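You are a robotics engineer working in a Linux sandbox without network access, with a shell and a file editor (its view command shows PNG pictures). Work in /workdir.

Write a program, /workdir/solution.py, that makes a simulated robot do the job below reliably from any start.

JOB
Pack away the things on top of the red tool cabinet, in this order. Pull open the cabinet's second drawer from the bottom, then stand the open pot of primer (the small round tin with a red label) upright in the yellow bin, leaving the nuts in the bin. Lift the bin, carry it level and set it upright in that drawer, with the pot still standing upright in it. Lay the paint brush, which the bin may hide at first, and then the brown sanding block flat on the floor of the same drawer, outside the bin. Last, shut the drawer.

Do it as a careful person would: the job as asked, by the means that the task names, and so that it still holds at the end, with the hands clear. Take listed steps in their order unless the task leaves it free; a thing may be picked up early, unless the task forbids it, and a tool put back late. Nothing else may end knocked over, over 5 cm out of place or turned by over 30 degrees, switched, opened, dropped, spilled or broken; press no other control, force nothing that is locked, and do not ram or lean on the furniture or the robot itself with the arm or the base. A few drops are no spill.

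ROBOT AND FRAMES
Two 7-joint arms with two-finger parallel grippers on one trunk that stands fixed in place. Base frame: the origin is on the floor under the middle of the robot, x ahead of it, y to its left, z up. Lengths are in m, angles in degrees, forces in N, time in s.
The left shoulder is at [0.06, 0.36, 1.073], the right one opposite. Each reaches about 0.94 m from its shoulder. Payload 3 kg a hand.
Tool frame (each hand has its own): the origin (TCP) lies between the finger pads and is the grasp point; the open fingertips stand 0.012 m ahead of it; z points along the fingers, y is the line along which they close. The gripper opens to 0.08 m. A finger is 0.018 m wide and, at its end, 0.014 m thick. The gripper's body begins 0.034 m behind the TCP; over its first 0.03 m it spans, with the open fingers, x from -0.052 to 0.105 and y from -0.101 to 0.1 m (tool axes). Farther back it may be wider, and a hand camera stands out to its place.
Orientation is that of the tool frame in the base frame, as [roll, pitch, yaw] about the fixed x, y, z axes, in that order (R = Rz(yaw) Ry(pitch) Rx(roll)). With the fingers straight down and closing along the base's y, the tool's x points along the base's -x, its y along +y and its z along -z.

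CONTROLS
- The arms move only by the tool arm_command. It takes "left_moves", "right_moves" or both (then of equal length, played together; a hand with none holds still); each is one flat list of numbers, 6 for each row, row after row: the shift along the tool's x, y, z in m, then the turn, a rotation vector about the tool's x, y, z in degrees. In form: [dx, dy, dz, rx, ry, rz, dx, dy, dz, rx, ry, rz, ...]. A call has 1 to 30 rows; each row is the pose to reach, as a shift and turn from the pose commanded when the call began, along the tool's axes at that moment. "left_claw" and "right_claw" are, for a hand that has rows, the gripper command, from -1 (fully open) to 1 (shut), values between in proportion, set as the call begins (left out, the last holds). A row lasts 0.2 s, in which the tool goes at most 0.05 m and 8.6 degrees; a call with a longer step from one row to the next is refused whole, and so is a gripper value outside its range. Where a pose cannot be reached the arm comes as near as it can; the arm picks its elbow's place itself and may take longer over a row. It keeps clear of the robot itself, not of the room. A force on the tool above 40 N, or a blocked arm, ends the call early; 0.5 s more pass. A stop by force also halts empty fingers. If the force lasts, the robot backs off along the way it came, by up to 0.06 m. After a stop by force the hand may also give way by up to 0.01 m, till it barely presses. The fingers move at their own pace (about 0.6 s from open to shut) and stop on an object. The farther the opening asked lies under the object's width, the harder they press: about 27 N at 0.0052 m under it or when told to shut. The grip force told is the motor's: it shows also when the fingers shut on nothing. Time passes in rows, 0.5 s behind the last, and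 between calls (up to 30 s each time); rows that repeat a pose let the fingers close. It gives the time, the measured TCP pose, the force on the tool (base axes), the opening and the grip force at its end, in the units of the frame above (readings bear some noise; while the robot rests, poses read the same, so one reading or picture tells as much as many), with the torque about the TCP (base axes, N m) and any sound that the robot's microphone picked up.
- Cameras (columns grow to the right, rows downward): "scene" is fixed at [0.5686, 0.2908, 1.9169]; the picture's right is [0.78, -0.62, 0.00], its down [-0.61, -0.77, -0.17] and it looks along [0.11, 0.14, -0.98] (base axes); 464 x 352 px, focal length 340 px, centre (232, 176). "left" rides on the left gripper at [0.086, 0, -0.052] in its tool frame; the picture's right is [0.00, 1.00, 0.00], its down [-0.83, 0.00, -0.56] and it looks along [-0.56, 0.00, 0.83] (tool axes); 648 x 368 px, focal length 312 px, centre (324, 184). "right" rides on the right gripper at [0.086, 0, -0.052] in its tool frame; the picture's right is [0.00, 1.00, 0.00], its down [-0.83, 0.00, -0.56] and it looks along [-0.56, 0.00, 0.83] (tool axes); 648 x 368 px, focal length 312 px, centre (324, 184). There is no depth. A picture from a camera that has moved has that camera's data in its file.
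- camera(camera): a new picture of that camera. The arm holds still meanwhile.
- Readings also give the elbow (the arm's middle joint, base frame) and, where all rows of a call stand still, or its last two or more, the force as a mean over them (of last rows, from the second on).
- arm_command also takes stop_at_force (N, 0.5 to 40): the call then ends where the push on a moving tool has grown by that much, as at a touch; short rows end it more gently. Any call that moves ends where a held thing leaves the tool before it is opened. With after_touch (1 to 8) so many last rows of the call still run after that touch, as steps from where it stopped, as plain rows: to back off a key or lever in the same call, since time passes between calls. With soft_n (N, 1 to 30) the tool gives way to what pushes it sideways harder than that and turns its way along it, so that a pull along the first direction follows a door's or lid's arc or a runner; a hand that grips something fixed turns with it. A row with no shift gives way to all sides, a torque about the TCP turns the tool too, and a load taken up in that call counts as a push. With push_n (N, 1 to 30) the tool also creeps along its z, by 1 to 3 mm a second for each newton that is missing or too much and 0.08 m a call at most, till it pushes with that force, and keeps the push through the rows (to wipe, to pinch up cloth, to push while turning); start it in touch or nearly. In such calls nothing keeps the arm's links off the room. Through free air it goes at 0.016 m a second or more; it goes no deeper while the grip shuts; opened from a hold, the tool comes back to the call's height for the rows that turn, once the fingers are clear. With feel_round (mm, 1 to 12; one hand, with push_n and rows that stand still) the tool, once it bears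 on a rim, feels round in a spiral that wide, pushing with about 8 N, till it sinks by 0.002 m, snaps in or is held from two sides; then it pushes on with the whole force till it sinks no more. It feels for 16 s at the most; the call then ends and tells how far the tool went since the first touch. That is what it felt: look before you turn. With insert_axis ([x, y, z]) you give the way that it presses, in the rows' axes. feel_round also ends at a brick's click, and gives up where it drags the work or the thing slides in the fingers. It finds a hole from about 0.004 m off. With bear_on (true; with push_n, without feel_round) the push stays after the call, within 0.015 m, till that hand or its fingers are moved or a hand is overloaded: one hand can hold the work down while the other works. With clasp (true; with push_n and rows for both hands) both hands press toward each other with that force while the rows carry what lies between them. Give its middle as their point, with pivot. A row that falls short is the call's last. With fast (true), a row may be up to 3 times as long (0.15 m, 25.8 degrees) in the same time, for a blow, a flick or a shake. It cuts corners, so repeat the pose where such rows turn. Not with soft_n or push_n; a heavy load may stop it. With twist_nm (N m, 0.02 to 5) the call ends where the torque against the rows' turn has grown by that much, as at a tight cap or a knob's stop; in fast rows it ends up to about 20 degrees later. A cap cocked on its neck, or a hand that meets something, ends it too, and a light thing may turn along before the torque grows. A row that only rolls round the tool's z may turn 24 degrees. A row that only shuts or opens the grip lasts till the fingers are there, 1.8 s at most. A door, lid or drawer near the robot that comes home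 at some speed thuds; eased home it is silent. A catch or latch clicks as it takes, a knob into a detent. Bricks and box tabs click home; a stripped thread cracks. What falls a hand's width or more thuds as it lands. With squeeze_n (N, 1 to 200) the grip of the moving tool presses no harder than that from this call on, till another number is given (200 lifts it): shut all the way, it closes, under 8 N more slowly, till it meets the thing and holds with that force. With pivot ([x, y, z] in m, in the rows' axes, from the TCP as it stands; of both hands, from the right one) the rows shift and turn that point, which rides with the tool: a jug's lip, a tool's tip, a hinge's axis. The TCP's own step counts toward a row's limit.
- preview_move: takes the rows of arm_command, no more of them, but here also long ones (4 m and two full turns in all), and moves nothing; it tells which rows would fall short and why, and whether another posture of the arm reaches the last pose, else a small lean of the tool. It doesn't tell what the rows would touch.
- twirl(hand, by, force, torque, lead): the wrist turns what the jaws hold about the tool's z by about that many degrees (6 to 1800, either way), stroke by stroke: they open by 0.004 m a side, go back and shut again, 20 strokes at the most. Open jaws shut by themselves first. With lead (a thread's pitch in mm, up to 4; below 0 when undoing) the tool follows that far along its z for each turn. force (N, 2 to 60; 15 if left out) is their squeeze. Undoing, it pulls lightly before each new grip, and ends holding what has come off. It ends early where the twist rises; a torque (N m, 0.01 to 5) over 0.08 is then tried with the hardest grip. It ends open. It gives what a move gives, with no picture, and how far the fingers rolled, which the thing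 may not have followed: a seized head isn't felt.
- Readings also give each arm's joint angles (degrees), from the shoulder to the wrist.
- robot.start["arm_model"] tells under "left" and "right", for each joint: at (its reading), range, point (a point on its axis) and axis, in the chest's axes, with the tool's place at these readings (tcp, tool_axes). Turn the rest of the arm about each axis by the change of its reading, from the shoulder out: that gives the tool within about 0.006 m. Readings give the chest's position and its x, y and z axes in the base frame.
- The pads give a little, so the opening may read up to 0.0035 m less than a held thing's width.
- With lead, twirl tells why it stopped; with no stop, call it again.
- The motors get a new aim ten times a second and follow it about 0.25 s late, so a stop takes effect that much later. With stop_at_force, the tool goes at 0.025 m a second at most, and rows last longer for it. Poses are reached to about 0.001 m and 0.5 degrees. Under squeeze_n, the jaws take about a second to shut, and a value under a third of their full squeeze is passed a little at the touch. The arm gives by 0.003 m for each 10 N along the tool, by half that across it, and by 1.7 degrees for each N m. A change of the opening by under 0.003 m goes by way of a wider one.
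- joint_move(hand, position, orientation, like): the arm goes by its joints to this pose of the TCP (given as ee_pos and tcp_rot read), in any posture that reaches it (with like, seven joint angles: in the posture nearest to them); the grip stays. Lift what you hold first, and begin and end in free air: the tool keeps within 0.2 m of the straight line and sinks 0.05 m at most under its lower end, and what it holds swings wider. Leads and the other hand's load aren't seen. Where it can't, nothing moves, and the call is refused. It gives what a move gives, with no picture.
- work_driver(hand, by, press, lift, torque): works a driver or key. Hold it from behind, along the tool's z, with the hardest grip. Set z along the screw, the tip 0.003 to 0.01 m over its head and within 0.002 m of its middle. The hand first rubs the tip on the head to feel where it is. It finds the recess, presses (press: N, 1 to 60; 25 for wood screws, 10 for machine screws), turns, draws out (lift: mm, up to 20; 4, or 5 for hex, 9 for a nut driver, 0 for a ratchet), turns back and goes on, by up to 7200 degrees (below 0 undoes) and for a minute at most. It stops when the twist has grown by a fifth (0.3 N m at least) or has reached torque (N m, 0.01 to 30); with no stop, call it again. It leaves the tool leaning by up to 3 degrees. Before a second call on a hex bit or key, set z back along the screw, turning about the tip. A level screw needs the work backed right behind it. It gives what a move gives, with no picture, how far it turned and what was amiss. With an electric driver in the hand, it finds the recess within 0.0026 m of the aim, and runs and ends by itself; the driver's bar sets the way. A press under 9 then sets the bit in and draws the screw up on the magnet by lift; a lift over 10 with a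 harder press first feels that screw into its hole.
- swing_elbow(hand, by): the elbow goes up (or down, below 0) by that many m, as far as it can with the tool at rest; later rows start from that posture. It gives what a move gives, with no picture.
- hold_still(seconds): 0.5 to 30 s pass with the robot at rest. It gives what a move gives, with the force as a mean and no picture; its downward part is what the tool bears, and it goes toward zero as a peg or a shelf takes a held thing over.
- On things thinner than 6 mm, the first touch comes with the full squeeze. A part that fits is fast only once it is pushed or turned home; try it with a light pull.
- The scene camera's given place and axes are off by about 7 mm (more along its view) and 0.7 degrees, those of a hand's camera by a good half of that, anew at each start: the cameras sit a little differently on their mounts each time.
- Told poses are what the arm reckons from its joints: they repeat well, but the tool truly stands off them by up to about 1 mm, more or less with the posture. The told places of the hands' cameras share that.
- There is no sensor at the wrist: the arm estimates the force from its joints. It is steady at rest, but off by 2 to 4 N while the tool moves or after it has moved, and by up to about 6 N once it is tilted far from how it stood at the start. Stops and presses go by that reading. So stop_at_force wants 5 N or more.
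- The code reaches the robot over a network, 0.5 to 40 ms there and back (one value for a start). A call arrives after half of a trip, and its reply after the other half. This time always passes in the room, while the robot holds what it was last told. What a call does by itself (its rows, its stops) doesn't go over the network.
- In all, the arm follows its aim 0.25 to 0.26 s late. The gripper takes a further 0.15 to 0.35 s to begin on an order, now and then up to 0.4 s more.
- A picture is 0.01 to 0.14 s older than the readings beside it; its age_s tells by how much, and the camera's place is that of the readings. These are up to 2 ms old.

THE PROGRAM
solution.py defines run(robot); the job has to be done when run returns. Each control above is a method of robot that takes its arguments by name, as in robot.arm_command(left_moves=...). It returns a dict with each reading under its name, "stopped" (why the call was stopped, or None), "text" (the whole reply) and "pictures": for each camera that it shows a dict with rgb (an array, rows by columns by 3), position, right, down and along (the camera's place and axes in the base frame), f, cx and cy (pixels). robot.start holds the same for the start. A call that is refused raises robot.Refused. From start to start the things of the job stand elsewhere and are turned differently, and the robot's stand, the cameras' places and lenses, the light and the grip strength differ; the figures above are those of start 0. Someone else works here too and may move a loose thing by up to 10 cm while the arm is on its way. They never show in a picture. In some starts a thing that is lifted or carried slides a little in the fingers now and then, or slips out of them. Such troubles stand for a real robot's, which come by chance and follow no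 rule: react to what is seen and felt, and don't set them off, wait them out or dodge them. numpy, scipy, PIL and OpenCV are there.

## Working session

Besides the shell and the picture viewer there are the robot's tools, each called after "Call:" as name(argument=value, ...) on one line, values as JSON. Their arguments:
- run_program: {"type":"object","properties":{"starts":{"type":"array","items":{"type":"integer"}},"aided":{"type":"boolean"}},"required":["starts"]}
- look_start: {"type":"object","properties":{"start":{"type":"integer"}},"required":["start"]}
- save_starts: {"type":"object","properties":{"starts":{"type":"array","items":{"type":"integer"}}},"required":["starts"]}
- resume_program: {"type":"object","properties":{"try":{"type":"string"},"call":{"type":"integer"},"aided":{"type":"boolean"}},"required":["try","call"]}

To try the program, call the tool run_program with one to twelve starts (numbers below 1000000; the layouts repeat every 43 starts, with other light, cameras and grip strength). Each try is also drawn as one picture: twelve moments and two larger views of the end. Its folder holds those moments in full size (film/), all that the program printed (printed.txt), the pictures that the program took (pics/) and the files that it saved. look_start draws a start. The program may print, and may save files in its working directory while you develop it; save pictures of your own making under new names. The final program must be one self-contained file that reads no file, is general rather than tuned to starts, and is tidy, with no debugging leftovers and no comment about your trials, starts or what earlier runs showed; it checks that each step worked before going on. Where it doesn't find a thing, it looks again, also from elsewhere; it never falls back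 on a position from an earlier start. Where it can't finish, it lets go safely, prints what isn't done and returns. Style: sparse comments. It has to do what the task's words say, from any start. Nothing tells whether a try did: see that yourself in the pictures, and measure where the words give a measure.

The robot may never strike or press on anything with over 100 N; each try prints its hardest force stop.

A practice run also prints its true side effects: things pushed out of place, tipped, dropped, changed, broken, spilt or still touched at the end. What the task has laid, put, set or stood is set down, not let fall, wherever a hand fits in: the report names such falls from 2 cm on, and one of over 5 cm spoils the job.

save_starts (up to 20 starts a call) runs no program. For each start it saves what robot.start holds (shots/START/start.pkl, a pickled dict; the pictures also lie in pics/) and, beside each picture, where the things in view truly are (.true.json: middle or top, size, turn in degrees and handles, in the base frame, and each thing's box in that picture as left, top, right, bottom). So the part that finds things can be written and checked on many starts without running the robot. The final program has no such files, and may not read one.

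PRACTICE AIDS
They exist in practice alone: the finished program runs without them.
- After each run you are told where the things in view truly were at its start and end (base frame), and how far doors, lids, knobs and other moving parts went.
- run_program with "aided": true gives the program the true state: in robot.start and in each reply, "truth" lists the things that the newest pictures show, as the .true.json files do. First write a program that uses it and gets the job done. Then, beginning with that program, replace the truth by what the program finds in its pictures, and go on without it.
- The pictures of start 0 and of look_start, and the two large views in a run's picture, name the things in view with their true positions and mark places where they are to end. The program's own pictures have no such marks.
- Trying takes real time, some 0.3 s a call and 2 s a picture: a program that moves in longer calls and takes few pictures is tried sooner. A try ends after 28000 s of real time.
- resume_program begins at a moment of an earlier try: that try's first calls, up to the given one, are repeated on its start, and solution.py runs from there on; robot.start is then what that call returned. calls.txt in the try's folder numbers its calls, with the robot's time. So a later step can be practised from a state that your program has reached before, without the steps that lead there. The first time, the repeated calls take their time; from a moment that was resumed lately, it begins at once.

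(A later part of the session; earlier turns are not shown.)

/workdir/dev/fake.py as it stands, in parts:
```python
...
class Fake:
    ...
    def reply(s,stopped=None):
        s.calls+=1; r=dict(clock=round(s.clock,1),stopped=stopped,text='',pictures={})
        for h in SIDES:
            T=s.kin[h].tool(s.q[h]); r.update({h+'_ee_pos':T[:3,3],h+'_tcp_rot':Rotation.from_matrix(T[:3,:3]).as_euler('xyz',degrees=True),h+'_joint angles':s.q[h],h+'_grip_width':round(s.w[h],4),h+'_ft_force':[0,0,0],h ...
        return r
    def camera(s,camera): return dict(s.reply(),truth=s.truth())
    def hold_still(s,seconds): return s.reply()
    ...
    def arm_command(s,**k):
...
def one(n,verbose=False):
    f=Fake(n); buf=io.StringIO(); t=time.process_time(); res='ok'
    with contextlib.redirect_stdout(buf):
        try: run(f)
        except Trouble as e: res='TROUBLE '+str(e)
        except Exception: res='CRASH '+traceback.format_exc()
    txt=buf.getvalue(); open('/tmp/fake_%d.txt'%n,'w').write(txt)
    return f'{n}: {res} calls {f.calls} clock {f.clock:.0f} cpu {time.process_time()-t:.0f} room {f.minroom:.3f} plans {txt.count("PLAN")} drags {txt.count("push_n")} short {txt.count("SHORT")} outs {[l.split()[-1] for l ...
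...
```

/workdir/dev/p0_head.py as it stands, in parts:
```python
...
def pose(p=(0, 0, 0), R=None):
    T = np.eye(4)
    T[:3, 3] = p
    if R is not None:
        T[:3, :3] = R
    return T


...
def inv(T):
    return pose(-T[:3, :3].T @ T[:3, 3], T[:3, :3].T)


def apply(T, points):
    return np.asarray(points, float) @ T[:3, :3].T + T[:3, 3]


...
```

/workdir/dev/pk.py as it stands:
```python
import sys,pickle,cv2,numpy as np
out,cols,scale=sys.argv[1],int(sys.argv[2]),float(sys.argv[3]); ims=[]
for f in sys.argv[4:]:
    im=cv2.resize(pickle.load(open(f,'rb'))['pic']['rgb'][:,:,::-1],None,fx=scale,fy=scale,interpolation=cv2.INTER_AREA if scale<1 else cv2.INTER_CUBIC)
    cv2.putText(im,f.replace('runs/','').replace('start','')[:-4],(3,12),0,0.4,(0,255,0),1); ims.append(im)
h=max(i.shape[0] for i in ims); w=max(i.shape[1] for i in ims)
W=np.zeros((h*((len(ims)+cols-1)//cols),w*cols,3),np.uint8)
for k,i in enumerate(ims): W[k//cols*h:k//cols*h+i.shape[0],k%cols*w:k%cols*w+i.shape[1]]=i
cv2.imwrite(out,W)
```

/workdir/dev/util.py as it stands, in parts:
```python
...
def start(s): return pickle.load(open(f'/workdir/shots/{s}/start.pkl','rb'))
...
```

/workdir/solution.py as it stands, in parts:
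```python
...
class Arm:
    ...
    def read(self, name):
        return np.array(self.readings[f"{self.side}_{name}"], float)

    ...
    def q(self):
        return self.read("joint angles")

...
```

```bash
cd /workdir; for s in 0 2 8 14 23 27; do echo "== $s"; grep -n 'PLAN\|MOVED\|NOT SEEN\|REFUSED\|left the tool\|limit at\|blocked\|NOTE over bin\|NOTE low' runs/018_start$s/printed.txt | grep -v Refused | sed 's/ T\[[^]]*\]//; s/; the commanded.*//; s/(the readings.*//' | cut -c1-190; done
```

```text
== 0
58:PLAN pot left cost 1.60 grasp [ 0.013 -0.048  0.067] tilt -28 place [0.29 0.09 0.96] -154 (0.06, 0.02, 0.0, 0.0) 21 cpu 8
76:  NOTE low pot [0.71, 0.557, 1.024] -115.0 tilt 3 in hand [0.015 0.047 0.029] pot tilt 3
90:PLAN pot left cost 0.70 grasp [0.043 0.025 0.067] tilt 10 place [0.127 0.025 0.972] -109 (0.145, 0.02, 0.0, 0.0) 23 cpu 11
108:  NOTE low pot [0.644, 0.395, 1.036] -131.0 tilt 3 in hand [-0.005 -0.049  0.032] pot tilt 3
119:PLAN bin left cost 0.63 grasp [ 0.    -0.07   0.105] tilt -0 place [-0.164 -0.19   0.366] 180 (0.035, 0.02, 0.0, 0.0) 43 cpu 11
134:  NOTE over bin [0.588, 0.038, 0.633] -45.0 tilt 8 in hand [0.    0.063 0.057] pot tilt 8
136:  NOTE low bin [0.586, 0.039, 0.449] -45.0 tilt 8 in hand [0.    0.063 0.057] pot tilt 8
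151:  MOVED pot [ 0.003 -0.003 -0.   ] 0 tilt 0
152:  MOVED bin [ 0.004 -0.004  0.001] 0 tilt 0
153:PLAN brush left cost 1.25 grasp [0.035 0.    0.016] tilt 12 place [-0.165  0.01   0.366] 180 (0.06, 0.02, 0.0, 0.0) 52 cpu 20
165:  #163 232.8 l arm_c moves=5 p[0.818, 0.618, 0.995] F[0.0, -0.3, -1.4] w0.0 16.3 q[-16, 54, -10, 50, 20, 74, 107] stopped in row 5 (left hand): the held thing left the tool
175:PLAN brush left cost 1.33 grasp [0.035 0.    0.016] tilt 12 place [-0.165  0.01   0.366] 180 (0.06, 0.02, 0.0, 0.0) 52 cpu 26
198:  NOTE low brush [0.449, 0.178, 0.374] -135.0 tilt 1 in hand [-0.037 -0.001  0.001] pot tilt 0
212:  MOVED brush [ 0.003  0.003 -0.001] 0 tilt 0
213:PLAN sanding block left cost 0.74 grasp [0.    0.    0.019] tilt 12 place [-0.164  0.13   0.366] 90 (0.035, 0.02, 0.0, 0.0) 45 cpu 32
232:  NOTE low sanding block [0.365, 0.263, 0.381] 135.0 tilt 0 in hand [-0.002  0.001  0.004] pot tilt 0
246:  MOVED sanding block [ 0.003 -0.004  0.   ] 0 tilt 0
273:  MOVED pot [0.005 0.004 0.   ] 0 tilt 0
274:  MOVED bin [0.004 0.004 0.   ] 0 tilt 0
== 2
72:PLAN pot right cost 0.73 grasp [ 0.013 -0.048  0.067] tilt 10 place [0.152 0.    0.972] 150 (0.145, 0.02, 0.0, 0.0) 27 cpu 12
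90:  NOTE low pot [0.711, -0.299, 1.038] 114.0 tilt 2 in hand [-0.005  0.048  0.031] pot tilt 2
103:PLAN bin right cost 0.68 grasp [ 0.    -0.07   0.105] tilt -0 place [-0.165  0.19   0.366] 0 (0.035, 0.02, 0.0, 0.0) 43 cpu 12
119:  NOTE over bin [0.396, -0.105, 0.646] 90.0 tilt 2 in hand [-0.     0.07   0.045] pot tilt 2
121:  NOTE low bin [0.395, -0.105, 0.462] 90.0 tilt 2 in hand [-0.001  0.07   0.045] pot tilt 2
136:  MOVED bin [0.001 0.005 0.001] 0 tilt 0
157:  MOVED brush [-0.077 -0.14   0.   ] 1 tilt 0
158:PLAN brush right cost 1.33 grasp [-0.075  0.     0.014] tilt -0 place [-0.164 -0.17   0.366] 0 (0.035, 0.02, 0.0, 0.0) 48 cpu 21
187:  NOTE low brush [0.394, -0.47, 0.406] 0.0 tilt 0 in hand [0.075 0.    0.004] pot tilt 0
204:PLAN sanding block right cost 1.03 grasp [0.    0.    0.019] tilt 12 place [-0.164 -0.05   0.366] -90 (0.035, 0.02, 0.0, 0.0) 48 cpu 28
227:  NOTE low sanding block [0.393, -0.35, 0.381] -90.0 tilt 0 in hand [-0.001  0.001  0.004] pot tilt 0
243:  MOVED sanding block [-0.001  0.004  0.   ] 0 tilt 0
256:  #254 377.6 r arm_c moves=4 claw=1.0 p[0.299, -0.598, 0.495] F[1.4, 0.1, -1.1] w0.0096 41.0 q[-55, 73, 1, 108, -142, 1, -92] stopped in row 1 (right hand): the force on the tool passed 
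307:  MOVED bin [0.007 0.    0.   ] 0 tilt 0
308:  MOVED sanding block [0.005 0.    0.   ] 0 tilt 0
== 8
73:PLAN pot right cost 0.66 grasp [0.048 0.013 0.067] tilt 10 place [0.152 0.    0.972] 60 (0.145, 0.1, 0.0, 0.0) 28 cpu 9
92:  NOTE low pot [0.661, -0.099, 1.036] -175.0 tilt 2 in hand [-0.004  0.048  0.032] pot tilt 2
106:PLAN bin right cost 0.72 grasp [0.    0.07  0.105] tilt -0 place [-0.157 -0.19   0.366] 0 (0.035, 0.02, 0.0, 0.0) 43 cpu 12
121:   REFUSED right [ 97.1 -77.7 -87.8 164.9 -86.3  82.8  69.1] it found no way there; nothing moved
122:   REFUSED right [ 92.7 -65.5 -80.6 165.9 -77.1  72.5  64.4] it found no way there; nothing moved
123:   REFUSED right [ 90.5 -59.4 -77.  166.5 -72.5  67.4  62. ] it found no way there; nothing moved
== 14
61:PLAN bin left cost 0.53 grasp [ 0.    -0.07   0.105] tilt -0 place [0.17 0.18 0.96] 90 (0.035, 0.02, 0.0, 0.0) 17 cpu 7
76:  NOTE over bin [0.56, 0.39, 1.063] -135.0 tilt 3 in hand [-0.001 -0.072  0.043] pot tilt 0
78:  NOTE low bin [0.561, 0.39, 1.058] -135.0 tilt 3 in hand [-0.001 -0.072  0.043] pot tilt 0
90:  MOVED bin [-0.005 -0.004 -0.   ] 0 tilt 0
91:PLAN pot left cost 1.20 grasp [ 0.048 -0.013  0.067] tilt 45 place [ 0.14 -0.03  0.96] 150 (0.035, 0.02, 0.0, 0.0) 20 cpu 10
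110:  NOTE low pot [0.689, 0.228, 1.026] 168.0 tilt 2 in hand [-0.02   0.048  0.024] pot tilt 2
124:PLAN pot left cost 0.93 grasp [-0.035 -0.035  0.067] tilt 10 place [0.163 0.18  0.972] -120 (0.145, 0.02, 0.0, 0.0) 39 cpu 17
144:  NOTE low pot [0.557, 0.392, 1.036] -43.0 tilt 2 in hand [-0.004 -0.048  0.032] pot tilt 2
160:PLAN bin left cost 0.64 grasp [0.    0.07  0.105] tilt -0 place [-0.165 -0.19   0.366] -0 (0.035, 0.02, 0.0, 0.0) 48 cpu 18
171:  #170 247.0 l arm_c moves=20 p[0.49, 0.29, 1.1] F[-0.2, -1.4, 0.5] w0.0 25.1 q[12, -23, -1, 139, -5, 61, -39] stopped in row 8 (left hand): the held thing left the tool
178:  MOVED pot [-0.001  0.014  0.   ] 0 tilt 0
179:  MOVED bin [-0.013  0.002  0.   ] 0 tilt 0
180:PLAN bin left cost 0.64 grasp [0.    0.07  0.105] tilt -0 place [-0.165 -0.19   0.366] -0 (0.035, 0.02, 0.0, 0.0) 48 cpu 19
192:  #189 275.4 l arm_c moves=20 p[0.512, -0.033, 1.104] F[-0.3, -0.6, -0.8] w0.0 27.7 q[28, 5, 14, 108, -4, 63, -54] stopped in row 13 (left hand): the held thing left the tool
200:  MOVED bin [-0.043 -0.389 -0.582] 40 tilt 89
201:PLAN brush left cost 4.00 grasp [0.035 0.    0.016] tilt -12 place [-0.227  0.17   0.366] 60 (0.145, 0.02, -360.0, 0.0) 60 cpu 30
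214:  #210 314.9 l arm_c moves=20 p[0.731, 0.374, 1.122] F[-0.1, 0.4, 1.3] w0.0 25.4 q[2, 19, -7, 88, 15, 71, -81] stopped in row 20 (left hand): the held thing left the tool
223:  MOVED pot [-0.042 -0.456 -0.589] 0 tilt 88
224:  MOVED brush [-0.038 -0.02   0.   ] 17 tilt 179
225:PLAN brush left cost 2.97 grasp [0.035 0.    0.014] tilt -0 place [-0.227  0.17   0.366] -60 (0.035, 0.02, 0.0, 0.0) 49 cpu 52
238:  #232 367.3 l arm_c moves=20 p[0.581, 0.275, 1.009] F[-0.4, -1.3, 1.5] w0.0 24.8 q[8, 1, 2, 127, 0, 52, -36] stopped in row 20 (left hand): the held thing left the tool
246:  MOVED brush [-0.228 -0.144  0.   ] 14 tilt 179
247:PLAN brush left cost 2.86 grasp [0.035 0.    0.016] tilt 12 place [-0.227  0.17   0.366] -60 (0.035, 0.02, 0.0, 0.0) 40 cpu 59
265:  NOTE low brush [0.289, 0.107, 0.374] -15.0 tilt 179 in hand [ 0.033 -0.     0.016] pot tilt 88
282:PLAN sanding block left cost 1.18 grasp [0.    0.    0.026] tilt -0 place [-0.107  0.17   0.366] -150 (0.035, 0.02, 0.0, 0.0) 49 cpu 69
304:  NOTE low sanding block [0.375, 0.193, 0.411] -105.0 tilt 0 in hand [-0.001  0.001  0.011] pot tilt 88
321:  MOVED bin [ 0.004 -0.008  0.   ] 2 tilt 89
345:  #337 530.4 r arm_c moves=2 p[0.701, -0.007, 0.54] F[1.1, -0.3, 0.3] w0.014 0.0 q[15, 92, 15, 61, 144, 42, 3] stopped in row 1 (right hand): the force on the tool passed its limit at 40
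356:  MOVED brush [0.004 0.004 0.   ] 1 tilt 179
357:  MOVED sanding block [0.003 0.004 0.   ] 1 tilt 0
== 23
73:PLAN pot right cost 1.93 grasp [ 0.043 -0.025  0.067] tilt 20 place [ 0.163 -0.056  0.972] -50 (0.145, 0.1, 0.0, 0.0) 25 cpu 6
91:  NOTE low pot [0.722, -0.307, 1.037] 18.0 tilt 2 in hand [-0.009 -0.049  0.03 ] pot tilt 2
102:PLAN bin right cost 0.66 grasp [ 0.    -0.07   0.105] tilt -0 place [-0.164 -0.19   0.366] 180 (0.035, 0.02, 0.0, 0.0) 43 cpu 8
119:   REFUSED right [-110.8   74.2   92.   163.8  -87.1   78.3   41. ] it found no way there; nothing moved
120:   REFUSED right [-118.    57.4  101.8  165.3  -74.7   63.7   34.5] it found no way there; nothing moved
121:   REFUSED right [-121.5   49.1  106.7  166.   -68.4   56.4   31.2] it found no way there; nothing moved
== 27
73:PLAN pot right cost 0.64 grasp [ 0.048 -0.013  0.067] tilt 10 place [ 0.175 -0.033  0.972] 8 (0.145, 0.02, 0.0, 0.0) 25 cpu 8
90:  NOTE low pot [0.735, -0.283, 1.037] -140.0 tilt 2 in hand [-0.005 -0.048  0.031] pot tilt 2
101:PLAN bin right cost 0.60 grasp [0.    0.07  0.105] tilt -0 place [-0.165 -0.19   0.366] 0 (0.035, 0.02, 0.0, 0.0) 43 cpu 9
118:  NOTE over bin [0.392, -0.442, 0.638] 90.0 tilt 2 in hand [-0.001  0.068  0.052] pot tilt 2
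122:  NOTE low bin [0.391, -0.442, 0.455] 90.0 tilt 3 in hand [-0.001  0.068  0.052] pot tilt 3
136:  MOVED bin [-0.001 -0.004  0.001] 0 tilt 0
153:  MOVED brush [-0.15  -0.022  0.   ] 4 tilt 0
154:PLAN brush right cost 1.00 grasp [0.035 0.    0.014] tilt -0 place [-0.165  0.17   0.366] 0 (0.035, 0.02, 0.0, 0.0) 47 cpu 18
173:  NOTE low brush [0.394, -0.081, 0.405] 0.0 tilt 0 in hand [ 0.033 -0.     0.005] pot tilt 0
192:PLAN sanding block right cost 0.86 grasp [0.    0.    0.019] tilt 12 place [-0.165  0.05   0.366] 90 (0.035, 0.02, 0.0, 0.0) 44 cpu 22
211:  NOTE low sanding block [0.394, -0.199, 0.381] 90.0 tilt 0 in hand [-0.002 -0.001  0.004] pot tilt 0
230:  MOVED sanding block [0.    0.004 0.   ] 1 tilt 0
250:  #248 378.0 l arm_c moves=4 claw=1.0 p[0.297, 0.048, 0.494] F[1.7, -1.1, 1.6] w0.0097 31.0 q[1, 83, 30, 113, -114, 34, -57] stopped in row 1 (left hand): the force on the tool passed it
280:  #278 416.0 l arm_c moves=4 claw=1.0 p[0.31, 0.048, 0.494] F[2.5, -0.1, 0.9] w0.0097 30.2 q[4, 81, 28, 112, -111, 30, -58] stopped in row 1 (left hand): the force on the tool passed its
324:  MOVED brush [0.005 0.    0.   ] 1 tilt 0
```

```bash
cd /workdir; f(){ sed 's/ q\[[^]]*\]//; s/; the commanded[^h]*he[^h]*he//; s/(the readings.*//' | cut -c1-200; }; sed -n '166,171p;186,192p;208,214p;232,238p' runs/018_start14/printed.txt | f; echo; sed -n '161,165p;126,138p' runs/018_start0/printed.txt | f; echo;  sed -n '108,122p' runs/018_start27/printed.txt | f
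```

```text
  #165 241.7 l arm_c moves=3 stop_at_force=8 p[0.51, 0.341, 1.064] F[0.4, 0.0, 0.9] T[-0.01, 0.09, 0.03] w0.0304 0.1 
  #166 243.5 l arm_c moves=4 claw=1.0 p[0.51, 0.34, 1.064] F[-1.1, -0.2, 0.1] T[0.17, -0.49, 0.03] w0.0029 36.2 
  NOTE gripped bin [0.561, 0.392, 1.022] -135.0 tilt 0 in hand [0.    0.072 0.043] pot tilt 0
  #168 245.0 l arm_c moves=5 p[0.51, 0.341, 1.084] F[-0.3, -0.3, -8.8] T[-0.37, 0.31, 0.04] w0.0031 36.5 
  NOTE lifted bin [0.561, 0.393, 1.043] -135.0 tilt 1 in hand [0.    0.071 0.046] pot tilt 1
  #170 247.0 l arm_c moves=20 p[0.49, 0.29, 1.1] F[-0.2, -1.4, 0.5] T[0.17, 0.0, -0.1] w0.0 25.1 stopped in row 8 (left hand): the held thing left the tool; the commanded pose is now the measured one
  #183 264.4 l arm_c moves=2 stop_at_force=8 p[0.497, 0.343, 1.064] F[-0.4, 0.4, 1.1] T[-0.03, -0.01, -0.11] w0.03 0.0 
  #184 266.2 l arm_c moves=4 claw=1.0 p[0.497, 0.343, 1.064] F[0.7, 0.6, 0.5] T[0.43, -0.16, -0.11] w0.003 35.0 
  NOTE gripped bin [0.548, 0.394, 1.022] -135.0 tilt 0 in hand [-0.     0.072  0.044] pot tilt 0
  #186 267.7 l arm_c moves=5 p[0.496, 0.343, 1.084] F[-0.3, 0.6, -8.8] T[-0.42, 0.4, 0.02] w0.0034 35.9 
  NOTE lifted bin [0.547, 0.394, 1.041] -135.0 tilt 1 in hand [-0.     0.069  0.047] pot tilt 1
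  #188 272.3 l arm_c moves=20 p[0.493, 0.112, 1.098] F[-1.4, 3.0, 0.3] T[-0.31, -0.03, 0.06] w0.0026 36.2 
  #189 275.4 l arm_c moves=20 p[0.512, -0.033, 1.104] F[-0.3, -0.6, -0.8] T[-0.07, -0.12, 0.07] w0.0 27.7 stopped in row 13 (left hand): the held thing left the toolard: thud, thud, thud, thud
  #204 305.0 l arm_c moves=3 p[0.854, 0.455, 1.014] F[-1.2, 0.6, 0.6] T[-0.11, -0.08, -0.1] w0.0796 0.0 
  #205 307.1 l arm_c moves=2 stop_at_force=8 p[0.861, 0.451, 0.975] F[-1.1, 1.3, -0.3] T[-0.14, -0.3, 0.0] w0.0796 0.0 
  #206 308.8 l arm_c moves=4 claw=1.0 p[0.861, 0.45, 0.975] F[-1.1, -0.3, 1.2] T[0.15, -0.09, -0.05] w0.0504 36.3 
  NOTE gripped brush [0.835, 0.474, 0.968] -43.0 tilt 0 in hand [ 0.036 -0.001 -0.001] pot tilt 88
  #208 310.4 l arm_c moves=5 p[0.86, 0.45, 0.996] F[0.7, 1.0, -1.3] T[-0.14, 0.06, -0.04] w0.0504 36.2 
  NOTE lifted brush [0.834, 0.474, 0.989] -43.0 tilt 1 in hand [ 0.036 -0.001 -0.001] pot tilt 88
  #210 314.9 l arm_c moves=20 p[0.731, 0.374, 1.122] F[-0.1, 0.4, 1.3] T[-0.06, 0.03, 0.02] w0.0 25.4 stopped in row 20 (left hand): the held thing left the toolard: thud
  #226 356.2 l arm_c moves=3 p[0.815, 0.423, 1.013] F[0.4, -1.1, 0.9] T[0.18, 0.0, 0.17] w0.08 0.1 
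  #227 358.3 l arm_c moves=2 stop_at_force=8 p[0.814, 0.424, 0.973] F[-0.2, -0.2, 0.6] T[0.02, -0.06, 0.01] w0.08 0.0 
  #228 360.2 l arm_c moves=4 claw=1.0 p[0.814, 0.424, 0.973] F[-0.4, 0.6, 0.6] T[-0.08, -0.04, -0.02] w0.0504 36.1 
  NOTE gripped brush [0.796, 0.454, 0.968] -60.0 tilt 179 in hand [ 0.035 -0.001  0.005] pot tilt 88
  #230 361.8 l arm_c moves=5 p[0.815, 0.424, 0.994] F[0.6, 1.1, -1.4] T[-0.14, 0.0, 0.02] w0.0504 35.2 
  NOTE lifted brush [0.797, 0.454, 0.989] -60.0 tilt 180 in hand [ 0.035 -0.     0.005] pot tilt 88
  #232 367.3 l arm_c moves=20 p[0.581, 0.275, 1.009] F[-0.4, -1.3, 1.5] T[0.07, -0.02, 0.14] w0.0 24.8 stopped in row 20 (left hand): the held thing left the tool; the commanded pose is now the measur

  #126 171.8 l arm_c moves=2 stop_at_force=8 p[0.591, 0.349, 1.064] F[-0.2, 0.7, 1.0] T[0.03, -0.28, 0.1] w0.0297 0.0 
  #127 173.8 l arm_c moves=4 claw=1.0 p[0.591, 0.349, 1.064] F[0.2, -0.3, 0.3] T[0.34, -0.27, 0.09] w0.003 26.6 
  NOTE gripped bin [0.646, 0.397, 1.022] 41.0 tilt 0 in hand [-0.     0.072  0.043] pot tilt 0
  #129 175.3 l arm_c moves=5 p[0.591, 0.35, 1.084] F[-0.2, 0.0, -8.6] T[-0.41, 0.15, -0.01] w0.0053 27.0 
  NOTE lifted bin [0.643, 0.394, 1.035] 41.0 tilt 6 in hand [-0.     0.065  0.053] pot tilt 6
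  #131 179.9 l arm_c moves=20 p[0.527, 0.129, 1.098] F[0.8, 0.7, -8.0] T[-0.02, 0.48, 0.09] w0.0063 27.2 
  #132 184.5 l arm_c moves=20 p[0.529, 0.072, 0.892] F[-0.5, 0.2, -7.3] T[0.2, 0.13, 0.13] w0.0063 26.9 
  #133 187.8 l arm_c moves=14 p[0.54, 0.085, 0.685] F[-0.1, 0.3, -6.7] T[0.28, 0.1, 0.17] w0.0063 27.1 
  NOTE over bin [0.588, 0.038, 0.633] -45.0 tilt 8 in hand [0.    0.063 0.057] pot tilt 8
  #135 191.3 l arm_c moves=14 p[0.539, 0.086, 0.501] F[0.5, 0.1, -8.3] T[0.35, 0.24, 0.14] w0.0063 27.0 
  NOTE low bin [0.586, 0.039, 0.449] -45.0 tilt 8 in hand [0.    0.063 0.057] pot tilt 8
  #137 193.7 l arm_c moves=9 stop_at_force=12.56 p[0.54, 0.085, 0.471] F[-0.4, -0.8, -6.6] T[0.41, -0.01, -0.06] w0.0036 27.0 stopped in row 9 (left hand): the force on the tool changed by as much as 
  NOTE down bin [0.592, 0.033, 0.429] -45.0 tilt 0 in hand [0.    0.07  0.048] pot tilt 0
  #159 226.7 l arm_c moves=3 p[0.811, 0.624, 1.013] F[-0.6, 0.2, 1.9] T[0.01, -0.3, 0.14] w0.0799 0.1 
  #160 228.7 l arm_c moves=2 stop_at_force=8 p[0.817, 0.618, 0.975] F[0.6, -1.1, 1.5] T[0.09, -0.16, 0.11] w0.0799 0.2 
  #161 230.5 l arm_c moves=4 claw=1.0 p[0.817, 0.618, 0.975] F[-0.1, -1.1, 1.3] T[0.04, -0.21, 0.12] w0.0505 27.0 
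  NOTE gripped brush [0.793, 0.643, 0.968] -46.0 tilt 0 in hand [-0.035  0.    -0.   ] pot tilt 0
  #163 232.8 l arm_c moves=5 p[0.818, 0.618, 0.995] F[0.0, -0.3, -1.4] T[-0.05, -0.18, 0.06] w0.0 16.3 stopped in row 5 (left hand): the held thing left the tool; the commanded pose is now the measure

  #108 156.4 r arm_c moves=4 claw=0.25 p[0.759, -0.219, 1.155] F[-0.3, 0.9, 0.2] T[-0.22, -0.03, 0.08] w0.0304 0.0 
  #109 157.5 r arm_c moves=3 p[0.759, -0.218, 1.104] F[-0.4, 1.0, 0.7] T[-0.16, -0.09, 0.12] w0.0304 0.2 
  #110 159.6 r arm_c moves=2 stop_at_force=8 p[0.759, -0.219, 1.065] F[0.6, 0.0, 1.4] T[-0.11, 0.1, 0.23] w0.0304 0.1 
  #111 161.4 r arm_c moves=4 claw=1.0 p[0.759, -0.219, 1.065] F[0.7, 0.9, 0.7] T[-0.54, -0.09, 0.06] w0.0027 31.2 
  NOTE gripped bin [0.731, -0.287, 1.022] 68.0 tilt 0 in hand [-0.     0.073  0.044] pot tilt 0
  #113 163.6 r arm_c moves=4 p[0.76, -0.219, 1.084] F[0.5, 0.5, -8.1] T[0.42, -0.24, -0.05] w0.0035 30.7 
  NOTE lifted bin [0.732, -0.286, 1.04] 68.0 tilt 1 in hand [-0.001  0.07   0.049] pot tilt 1
  #115 168.9 r arm_c moves=20 p[0.487, -0.333, 1.101] F[0.9, -1.0, -8.3] T[0.58, -0.14, 0.04] w0.0039 31.4 
  #116 173.5 r arm_c moves=20 p[0.398, -0.372, 0.893] F[1.1, -0.1, -7.3] T[0.47, 0.15, 0.15] w0.0043 31.2 
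  #117 177.0 r arm_c moves=14 p[0.393, -0.37, 0.685] F[-0.2, -0.2, -7.2] T[0.62, -0.13, 0.2] w0.0043 31.2 
  NOTE over bin [0.392, -0.442, 0.638] 90.0 tilt 2 in hand [-0.001  0.068  0.052] pot tilt 2
  #119 179.5 r arm_c moves=6 p[0.392, -0.371, 0.606] F[0.7, 0.0, -7.7] T[0.51, 0.04, 0.05] w0.0043 30.7 
  #120 180.9 r arm_c moves=4 p[0.393, -0.371, 0.554] F[-0.4, 0.7, -7.5] T[0.39, -0.01, 0.11] w0.0043 31.3 
  #121 182.2 r arm_c moves=4 p[0.392, -0.37, 0.502] F[1.0, 0.8, -8.2] T[0.49, 0.03, 0.07] w0.0043 31.0 
  NOTE low bin [0.391, -0.442, 0.455] 90.0 tilt 3 in hand [-0.001  0.068  0.052] pot tilt 3
```

```bash
cd /workdir; python dev/pk.py dev/v.png 2 1 runs/018_start0/d*_lifted_bin.pkl runs/018_start0/d*_over_bin.pkl runs/018_start14/d16*_lifted_bin.pkl runs/018_start14/d16*_hover_bin.pkl runs/018_start14/d20*_lifted_brush.pkl runs/018_start14/d23*_lifted_brush.pkl
```

```text
(no output)
```

View /workdir/dev/v.png

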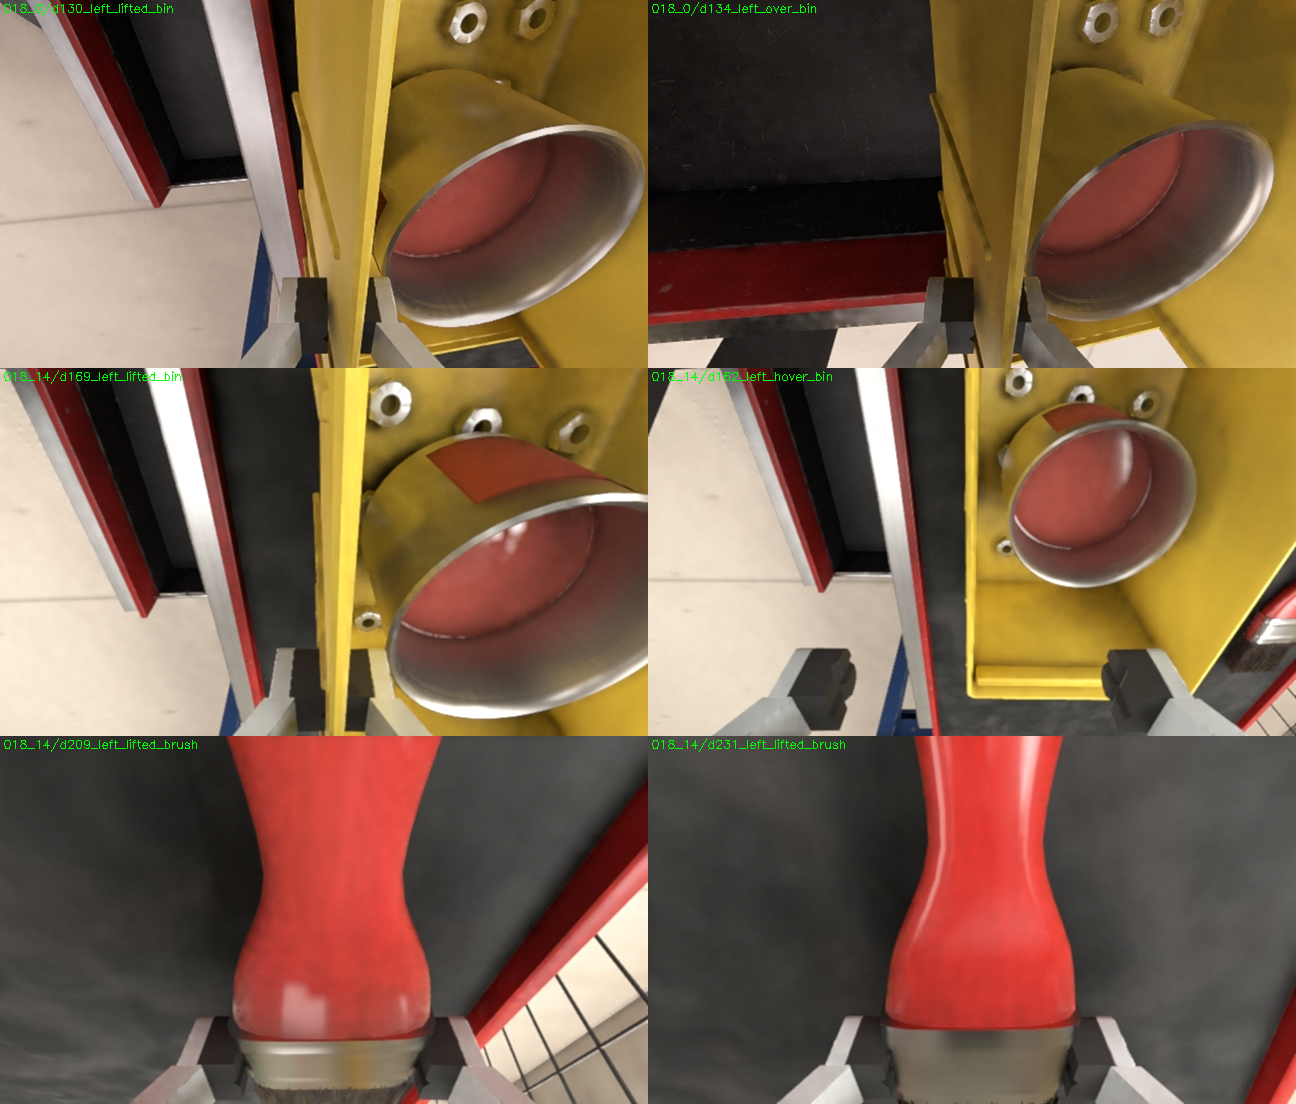

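```bash
cd /workdir/dev; cat > dbg.py <<'E'
import pickle as _pk, time as _tm
_N=[0]; _LOG=[None]
def LOG(*a):
    if _LOG[0] is None: _LOG[0]=open('log.txt','w',buffering=1)
    print(*a,file=_LOG[0])
def DBG(arm,control,args,reply):
    if control=='refused': LOG('   REFUSED',arm.side,np.round(args,1),reply); return
    _N[0]+=1
    e=''
    if control=='joint_move': e='dq %.1f'%np.abs(arm.q-args['like']).max()
    else: e=' '.join(f'{k}={(np.round(v,2) if not k.endswith("moves") else len(v)//6)}' for k,v in args.items()).replace(arm.side+'_','')
    LOG(f"  #{_N[0]} {reply['clock']} {arm.side[0]} {control[:5]} {e} p{arm.read('ee_pos').round(3).tolist()} F{arm.read('ft_force').tolist()} T{arm.read('ft_torque').tolist()} w{arm.opening} {arm.read('finger_force')} q{arm.q.round().astype(int).tolist()}",(reply['stopped'] or '').split(';')[0].replace('stopped in ','STOP '), *[l for l in reply['text'].split('\n') if 'heard' in l])
def SAVE(name,p):
    _pk.dump(p,open(name+'.pkl','wb'))
E
sed -i 's/print(/LOG(/g' aided.py
python - <<'E'
s=open('/workdir/dev/fake.py').read()
s=s.replace("    f=Fake(n); buf=io.StringIO();","    f=Fake(n); buf=io.StringIO(); _LOG[0]=buf; _N[0]=0;")
open('/workdir/dev/fake.py','w').write(s)
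E
cat > x1.py <<'E'

def run(robot):
    rd=dict(robot.start); rd['pictures']={'left':robot.camera(camera='left')['pictures']['left']}
    class R: pass
    robot.start.setdefault('arm_model',None)
    def T(): return pose(rd['left_ee_pos'],Rotation.from_euler('xyz',rd['left_tcp_rot'],degrees=True).as_matrix())
    def show(tag):
        rep=robot.camera(camera='left'); rd.update(rep)
        t=[t for t in rep['truth'] if t['name']=='nut bin' and 'top' not in t][0]
        LOG(tag,rep['clock'],'inhand',apply(inv(T()),t['centre']).round(4),'tilt',t['tilt'],'yaw',t['yaw'],'z',t['centre'][2],'F',rep['left_ft_force'],rep['left_ft_torque'],rep['left_grip_width'],rep['left_finger_force'])
    def mv(d,n):
        v=T()[:3,:3].T@np.array(d,float)
        rep=robot.arm_command(left_moves=[float(x) for k in range(1,n+1) for x in (*(v*k/n),0,0,0)]); rd.update(rep)
        if rep['stopped']: LOG(rep['stopped'])
    show('start')
    for k in range(6):
        rd.update(robot.hold_still(seconds=2)); show('hold')
    for k in range(3): mv((0,0,.005),1); show('up')
    for k in range(8):
        for j in range(3):
            mv(np.array((.02,-.02,0))*(-1)**k,2); show('move')
        if rd['left_grip_width']<.001: break
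E
cat p0_head.py dbg.py x1.py > ../solution.py
```

```text
(no output)
```

Call:
resume_program(try="018_start14", call=169, aided=true)

```text
start 14: the program crashed; ended at 245 s after 2 calls; force stops 0; side effects: nut bin is still touched; picture: runs/019_start14/film.png
truly, at the start (base frame, m): fifth tool cabinet drawer middle [0.682, 0.258, 0.433], slid to 0.0 (shut 0.0, open 0.375); primer pot middle [0.962, 0.162, 0.997], turned 105.0 degrees; nut bin top [0.679, 0.255, 0.964], turned -135.0 degrees; nut bin middle [0.679, 0.255, 1.022], turned -135.0 degrees; paint brush middle [0.835, 0.474, 0.968], turned -43.0 degrees; sanding block middle [0.642, 0.591, 0.975], turned -100.0 degrees; nut middle [0.643, 0.291, 0.968], turned 46.0 degrees; nut middle [0.678, 0.322, 0.968], turned 96.0 degrees; nut middle [0.605, 0.268, 0.968], turned 75.0 degrees; nut middle [0.693, 0.296, 0.968], turned 59.0 degrees; nut middle [0.671, 0.258, 0.968], turned 87.0 degrees; nut middle [0.64, 0.231, 0.968], turned 93.0 degrees; nut middle [0.699, 0.175, 0.968], turned 86.0 degrees; nut middle [0.721, 0.257, 0.968], turned 71.0 degrees; nut middle [0.678, 0.207, 0.968], turned 99.0 degrees; nut middle [0.709, 0.233, 0.968], turned 87.0 degrees
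truly, at the end (base frame, m): fifth tool cabinet drawer middle [0.421, -0.003, 0.433], slid to 0.3699 (shut 0.0, open 0.375); primer pot middle [0.559, 0.392, 1.029], turned -42.0 degrees; nut bin middle [0.561, 0.393, 1.043], turned -135.0 degrees; fifth tool cabinet drawer inside top [0.489, 0.064, 0.366], turned -45.0 degrees; paint brush middle [0.835, 0.474, 0.968], turned -43.0 degrees; sanding block middle [0.642, 0.591, 0.975], turned -100.0 degrees; nut middle [0.522, 0.369, 0.988], turned 94.0 degrees; nut middle [0.487, 0.406, 0.988], turned 76.0 degrees; nut middle [0.582, 0.314, 0.988], turned 86.0 degrees; nut middle [0.524, 0.429, 0.988], turned 46.0 degrees; nut middle [0.559, 0.46, 0.989], turned 96.0 degrees; top tool cabinet drawer middle [0.687, 0.262, 0.872], slid to 0.0 (shut 0.0, open 0.375); second tool cabinet drawer middle [0.687, 0.262, 0.779], slid to 0.0 (shut 0.0, open 0.375); third tool cabinet drawer middle [0.687, 0.262, 0.685], slid to 0.0 (shut 0.0, open 0.375)
truly, parts that move: fifth tool cabinet drawer slides from 0 (shut) to 375 (open) mm: 0 at the start, 0 to 369.9 on the way, 369.9 at the end; top tool cabinet drawer slides from 0 (shut) to 375 (open) mm: 0 at the start, 0 to 0 on the way, 0 at the end; second tool cabinet drawer slides from 0 (shut) to 375 (open) mm: 0 at the start, 0 to 0 on the way, 0 at the end; third tool cabinet drawer slides from 0 (shut) to 375 (open) mm: 0 at the start, 0 to 0 on the way, 0 at the end; fourth tool cabinet drawer slides from 0 (shut) to 375 (open) mm: 0 at the start, 0 to 0 on the way, 0 at the end; bottom tool cabinet drawer slides from 0 (shut) to 375 (open) mm: 0 at the start, 0 to 0 on the way, 0 at the end
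Traceback (most recent call last):
  File "solution.py", line 135, in run
    show('start')
    ~~~~^^^^^^^^^
  File "solution.py", line 130, in show
    LOG(tag,rep['clock'],'inhand',apply(inv(T()),t['centre']).round(4),'tilt',t['tilt'],'yaw',t['yaw'],'z',t['centre'][2],'F',rep['left_ft_force'],rep['left_ft_torque'],rep['left_grip_width'],rep['left_finger_force'])
            ~~~^^^^^^^^^
KeyError: 'clock'
```

```bash
cd /workdir/dev; python - <<'E'
s=open('x1.py').read()
s=s.replace("rep=robot.camera(camera='left'); rd.update(rep)\n","rd.update(robot.camera(camera='left')); rep=rd\n").replace("    show('start')\n","    rd.update(robot.hold_still(seconds=.5)); show('start')\n")
open('x1.py','w').write(s)
E
cat p0_head.py dbg.py x1.py > ../solution.py
```

```text
(no output)
```

Call:
resume_program(try="018_start14", call=169, aided=true)

```text
start 14: the program ran to its end; ended at 268 s after 27 calls; force stops 0; side effects: none; picture: runs/020_start14/film.png
truly, at the start (base frame, m): fifth tool cabinet drawer middle [0.682, 0.258, 0.433], slid to 0.0 (shut 0.0, open 0.375); primer pot middle [0.962, 0.162, 0.997], turned 105.0 degrees; nut bin top [0.679, 0.255, 0.964], turned -135.0 degrees; nut bin middle [0.679, 0.255, 1.022], turned -135.0 degrees; paint brush middle [0.835, 0.474, 0.968], turned -43.0 degrees; sanding block middle [0.642, 0.591, 0.975], turned -100.0 degrees; nut middle [0.643, 0.291, 0.968], turned 46.0 degrees; nut middle [0.678, 0.322, 0.968], turned 96.0 degrees; nut middle [0.605, 0.268, 0.968], turned 75.0 degrees; nut middle [0.693, 0.296, 0.968], turned 59.0 degrees; nut middle [0.671, 0.258, 0.968], turned 87.0 degrees; nut middle [0.64, 0.231, 0.968], turned 93.0 degrees; nut middle [0.699, 0.175, 0.968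], turned 86.0 degrees; nut middle [0.721, 0.257, 0.968], turned 71.0 degrees; nut middle [0.678, 0.207, 0.968], turned 99.0 degrees; nut middle [0.709, 0.233, 0.968], turned 87.0 degrees
truly, at the end (base frame, m): fifth tool cabinet drawer middle [0.421, -0.003, 0.433], slid to 0.3699 (shut 0.0, open 0.375); primer pot middle [0.574, 0.406, 1.009], turned -42.0 degrees; nut bin middle [0.567, 0.399, 1.022], turned -134.0 degrees; fifth tool cabinet drawer inside top [0.489, 0.064, 0.366], turned -45.0 degrees; paint brush middle [0.835, 0.474, 0.968], turned -43.0 degrees; sanding block middle [0.642, 0.591, 0.975], turned -100.0 degrees; nut middle [0.593, 0.325, 0.968], turned 87.0 degrees; nut middle [0.571, 0.354, 0.968], turned 96.0 degrees; nut middle [0.618, 0.352, 0.968], turned 61.0 degrees; top tool cabinet drawer middle [0.687, 0.262, 0.872], slid to 0.0 (shut 0.0, open 0.375); second tool cabinet drawer middle [0.687, 0.262, 0.779], slid to 0.0 (shut 0.0, open 0.375); third tool cabinet drawer middle [0.687, 0.262, 0.685], slid to 0.0 (shut 0.0, open 0.375)
truly, parts that move: fifth tool cabinet drawer slides from 0 (shut) to 375 (open) mm: 0 at the start, 0 to 369.9 on the way, 369.9 at the end; top tool cabinet drawer slides from 0 (shut) to 375 (open) mm: 0 at the start, 0 to 0 on the way, 0 at the end; second tool cabinet drawer slides from 0 (shut) to 375 (open) mm: 0 at the start, 0 to 0 on the way, 0 at the end; third tool cabinet drawer slides from 0 (shut) to 375 (open) mm: 0 at the start, 0 to 0 on the way, 0 at the end
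```

```bash
cd /workdir; cat runs/020_start14/log.txt | cut -c1-170
```

```text
start 246.1 inhand [0.0003 0.0704 0.0462] tilt 1 yaw -135.0 z 1.043 F [-1.1, -0.6, -8.5] [-0.36, 0.35, -0.04] 0.0032 36.0
hold 248.7 inhand [-0.0004  0.0698  0.0463] tilt 1 yaw -135.0 z 1.043 F [-1.1, -0.8, -8.3] [-0.35, 0.34, -0.1] 0.0033 35.8
hold 251.2 inhand [-0.0004  0.0698  0.0463] tilt 0 yaw -135.0 z 1.043 F [-0.6, -0.3, -8.8] [-0.38, 0.42, -0.11] 0.0033 35.6
hold 253.8 inhand [0.0003 0.0689 0.0463] tilt 0 yaw -135.0 z 1.043 F [-0.8, -0.4, -8.4] [-0.37, 0.4, -0.14] 0.0033 36.4
hold 256.3 inhand [0.0003 0.0689 0.0463] tilt 0 yaw -135.0 z 1.043 F [-0.7, 0.7, -8.7] [-0.48, 0.43, -0.12] 0.0034 36.2
hold 258.9 inhand [0.0003 0.069  0.0463] tilt 0 yaw -135.0 z 1.043 F [-1.0, 0.1, -9.3] [-0.43, 0.39, -0.15] 0.0034 35.9
hold 261.4 inhand [0.0003 0.0689 0.0473] tilt 0 yaw -135.0 z 1.042 F [-1.1, 0.2, -8.6] [-0.45, 0.4, -0.16] 0.0034 36.1
up 262.2 inhand [0.0002 0.069  0.0467] tilt 0 yaw -135.0 z 1.048 F [-0.6, -0.1, -8.4] [-0.5, 0.29, -0.05] 0.0034 35.8
up 263.1 inhand [-0.      0.0756  0.0804] tilt 0 yaw -134.0 z 1.022 F [-1.1, 0.8, 2.7] [-0.07, -0.17, -0.03] 0.0 25.2
stopped in row 1 (left hand): the held thing left the tool; the commanded pose is now the measured one
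up 264.1 inhand [0.0004 0.0754 0.0819] tilt 0 yaw -134.0 z 1.022 F [0.4, 0.8, 1.6] [-0.26, -0.02, -0.01] 0.0 25.0
move 265.0 inhand [0.0287 0.0762 0.0823] tilt 0 yaw -134.0 z 1.022 F [-1.1, 0.3, 0.6] [0.01, -0.12, -0.14] 0.0 25.7
move 266.7 inhand [0.0559 0.075  0.0815] tilt 0 yaw -134.0 z 1.022 F [-0.9, 0.1, 0.3] [0.03, 0.13, -0.02] 0.0 24.9
move 267.8 inhand [0.0844 0.0756 0.0815] tilt 0 yaw -134.0 z 1.022 F [-1.5, 0.9, -0.5] [0.0, -0.19, 0.11] 0.0 25.1
```

```bash
cd /workdir/dev; python - <<'E'
s=open('x1.py').read()
i=s.index("    for k in range(6):")
s=s[:i]+"""    mv((0,0,.014),1); show('up')
    for k in range(12):
        mv((0,-.023,0),1); show('move')
        if rd['left_grip_width']<.001: break
"""
open('x1.py','w').write(s)
E
cat p0_head.py dbg.py x1.py > ../solution.py
```

```text
(no output)
```

Call:
resume_program(try="018_start14", call=187, aided=true)

```text
start 14: the program ran to its end; ended at 280 s after 29 calls; force stops 0; side effects: nut bin is still touched; picture: runs/021_start14/film.png
truly, at the start (base frame, m): fifth tool cabinet drawer middle [0.682, 0.258, 0.433], slid to 0.0 (shut 0.0, open 0.375); primer pot middle [0.962, 0.162, 0.997], turned 105.0 degrees; nut bin top [0.679, 0.255, 0.964], turned -135.0 degrees; nut bin middle [0.679, 0.255, 1.022], turned -135.0 degrees; paint brush middle [0.835, 0.474, 0.968], turned -43.0 degrees; sanding block middle [0.642, 0.591, 0.975], turned -100.0 degrees; nut middle [0.643, 0.291, 0.968], turned 46.0 degrees; nut middle [0.678, 0.322, 0.968], turned 96.0 degrees; nut middle [0.605, 0.268, 0.968], turned 75.0 degrees; nut middle [0.693, 0.296, 0.968], turned 59.0 degrees; nut middle [0.671, 0.258, 0.968], turned 87.0 degrees; nut middle [0.64, 0.231, 0.968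], turned 93.0 degrees; nut middle [0.699, 0.175, 0.968], turned 86.0 degrees; nut middle [0.721, 0.257, 0.968], turned 71.0 degrees; nut middle [0.678, 0.207, 0.968], turned 99.0 degrees; nut middle [0.709, 0.233, 0.968], turned 87.0 degrees
truly, at the end (base frame, m): fifth tool cabinet drawer middle [0.421, -0.003, 0.433], slid to 0.3699 (shut 0.0, open 0.375); primer pot middle [0.557, 0.128, 1.04], turned -44.0 degrees; nut bin top [0.547, 0.116, 0.995], turned -135.0 degrees; nut bin middle [0.548, 0.118, 1.054], turned -135.0 degrees; fifth tool cabinet drawer inside top [0.489, 0.064, 0.366], turned -45.0 degrees; paint brush middle [0.835, 0.474, 0.968], turned -43.0 degrees; sanding block middle [0.642, 0.591, 0.975], turned -100.0 degrees; nut middle [0.504, 0.085, 1.001], turned 78.0 degrees; nut middle [0.552, 0.075, 1.0], turned 101.0 degrees; nut middle [0.482, 0.138, 1.0], turned 76.0 degrees; nut middle [0.573, 0.043, 1.001], turned 97.0 degrees; nut middle [0.517, 0.159, 0.999], turned 50.0 degrees; nut middle [0.554, 0.194, 0.997], turned 90.0 degrees; top tool cabinet drawer middle [0.687, 0.262, 0.872], slid to 0.0 (shut 0.0, open 0.375); second tool cabinet drawer middle [0.687, 0.262, 0.779], slid to 0.0 (shut 0.0, open 0.375)
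truly, parts that move: fifth tool cabinet drawer slides from 0 (shut) to 375 (open) mm: 0 at the start, 0 to 369.9 on the way, 369.9 at the end; top tool cabinet drawer slides from 0 (shut) to 375 (open) mm: 0 at the start, 0 to 0 on the way, 0 at the end; second tool cabinet drawer slides from 0 (shut) to 375 (open) mm: 0 at the start, 0 to 0 on the way, 0 at the end; third tool cabinet drawer slides from 0 (shut) to 375 (open) mm: 0 at the start, 0 to 0 on the way, 0 at the end
```

```bash
cd /workdir; cat runs/021_start14/log.txt | cut -c1-170
```

```text
start 268.8 inhand [-0.0005  0.0692  0.0476] tilt 1 yaw -135.0 z 1.042 F [-0.2, -0.1, -8.0] [-0.38, 0.5, 0.16] 0.0035 36.4
up 269.6 inhand [0.0008 0.0691 0.0483] tilt 1 yaw -135.0 z 1.055 F [0.1, 0.3, -9.0] [-0.54, 0.5, -0.02] 0.0035 35.9
move 270.5 inhand [-0.0001  0.0686  0.0488] tilt 1 yaw -135.0 z 1.054 F [0.9, 0.3, -8.1] [-0.43, 0.56, 0.11] 0.0037 36.1
move 271.4 inhand [-0.0004  0.0684  0.0483] tilt 1 yaw -135.0 z 1.055 F [-0.9, 0.8, -8.0] [-0.52, 0.38, -0.05] 0.0037 36.0
move 272.9 inhand [-0.      0.0689  0.0493] tilt 1 yaw -135.0 z 1.054 F [-0.9, 0.3, -8.2] [-0.4, 0.4, -0.03] 0.0037 35.8
move 273.6 inhand [0.0003 0.0685 0.0481] tilt 1 yaw -135.0 z 1.054 F [-0.2, 0.9, -8.9] [-0.53, 0.27, -0.08] 0.0037 35.6
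move 274.4 inhand [-0.0007  0.0685  0.0487] tilt 1 yaw -135.0 z 1.054 F [-0.3, 0.6, -6.6] [-0.48, 0.49, 0.06] 0.0037 36.5
move 275.1 inhand [-0.0001  0.0686  0.0486] tilt 1 yaw -135.0 z 1.054 F [0.4, 0.8, -8.4] [-0.57, 0.7, 0.04] 0.0037 36.3
move 275.9 inhand [0.0006 0.0682 0.0487] tilt 2 yaw -135.0 z 1.054 F [0.0, 1.0, -7.6] [-0.63, 0.53, 0.06] 0.0037 36.3
move 276.6 inhand [-0.0004  0.0685  0.0488] tilt 2 yaw -135.0 z 1.054 F [-0.4, 1.6, -8.0] [-0.59, 0.5, 0.04] 0.0039 35.6
move 277.4 inhand [0.0002 0.0681 0.0484] tilt 2 yaw -135.0 z 1.054 F [0.1, 1.0, -8.0] [-0.47, 0.59, 0.08] 0.0039 35.8
move 278.1 inhand [0.     0.0688 0.0486] tilt 2 yaw -135.0 z 1.054 F [-0.7, 0.3, -7.5] [-0.45, 0.54, -0.13] 0.0039 35.8
move 278.9 inhand [-0.0001  0.0685  0.0491] tilt 2 yaw -135.0 z 1.053 F [0.1, 0.6, -8.2] [-0.43, 0.58, -0.02] 0.0039 36.0
move 279.6 inhand [0.0002 0.0685 0.0488] tilt 2 yaw -135.0 z 1.054 F [-1.5, 1.6, -8.5] [-0.65, 0.29, 0.01] 0.0039 35.9
```

```bash
cd /workdir/dev; python - <<'E'
s=open('x1.py').read()
i=s.index("    mv((0,0,.014),1)")
s=s[:i]+"""    robot.camera(camera='scene'); LOG([t for t in rd['truth'] if t['name'] in('nut bin','primer pot')]); LOG(T())
"""
open('x2.py','w').write(s)
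E
cat p0_head.py dbg.py x2.py > ../solution.py
```

```text
(no output)
```

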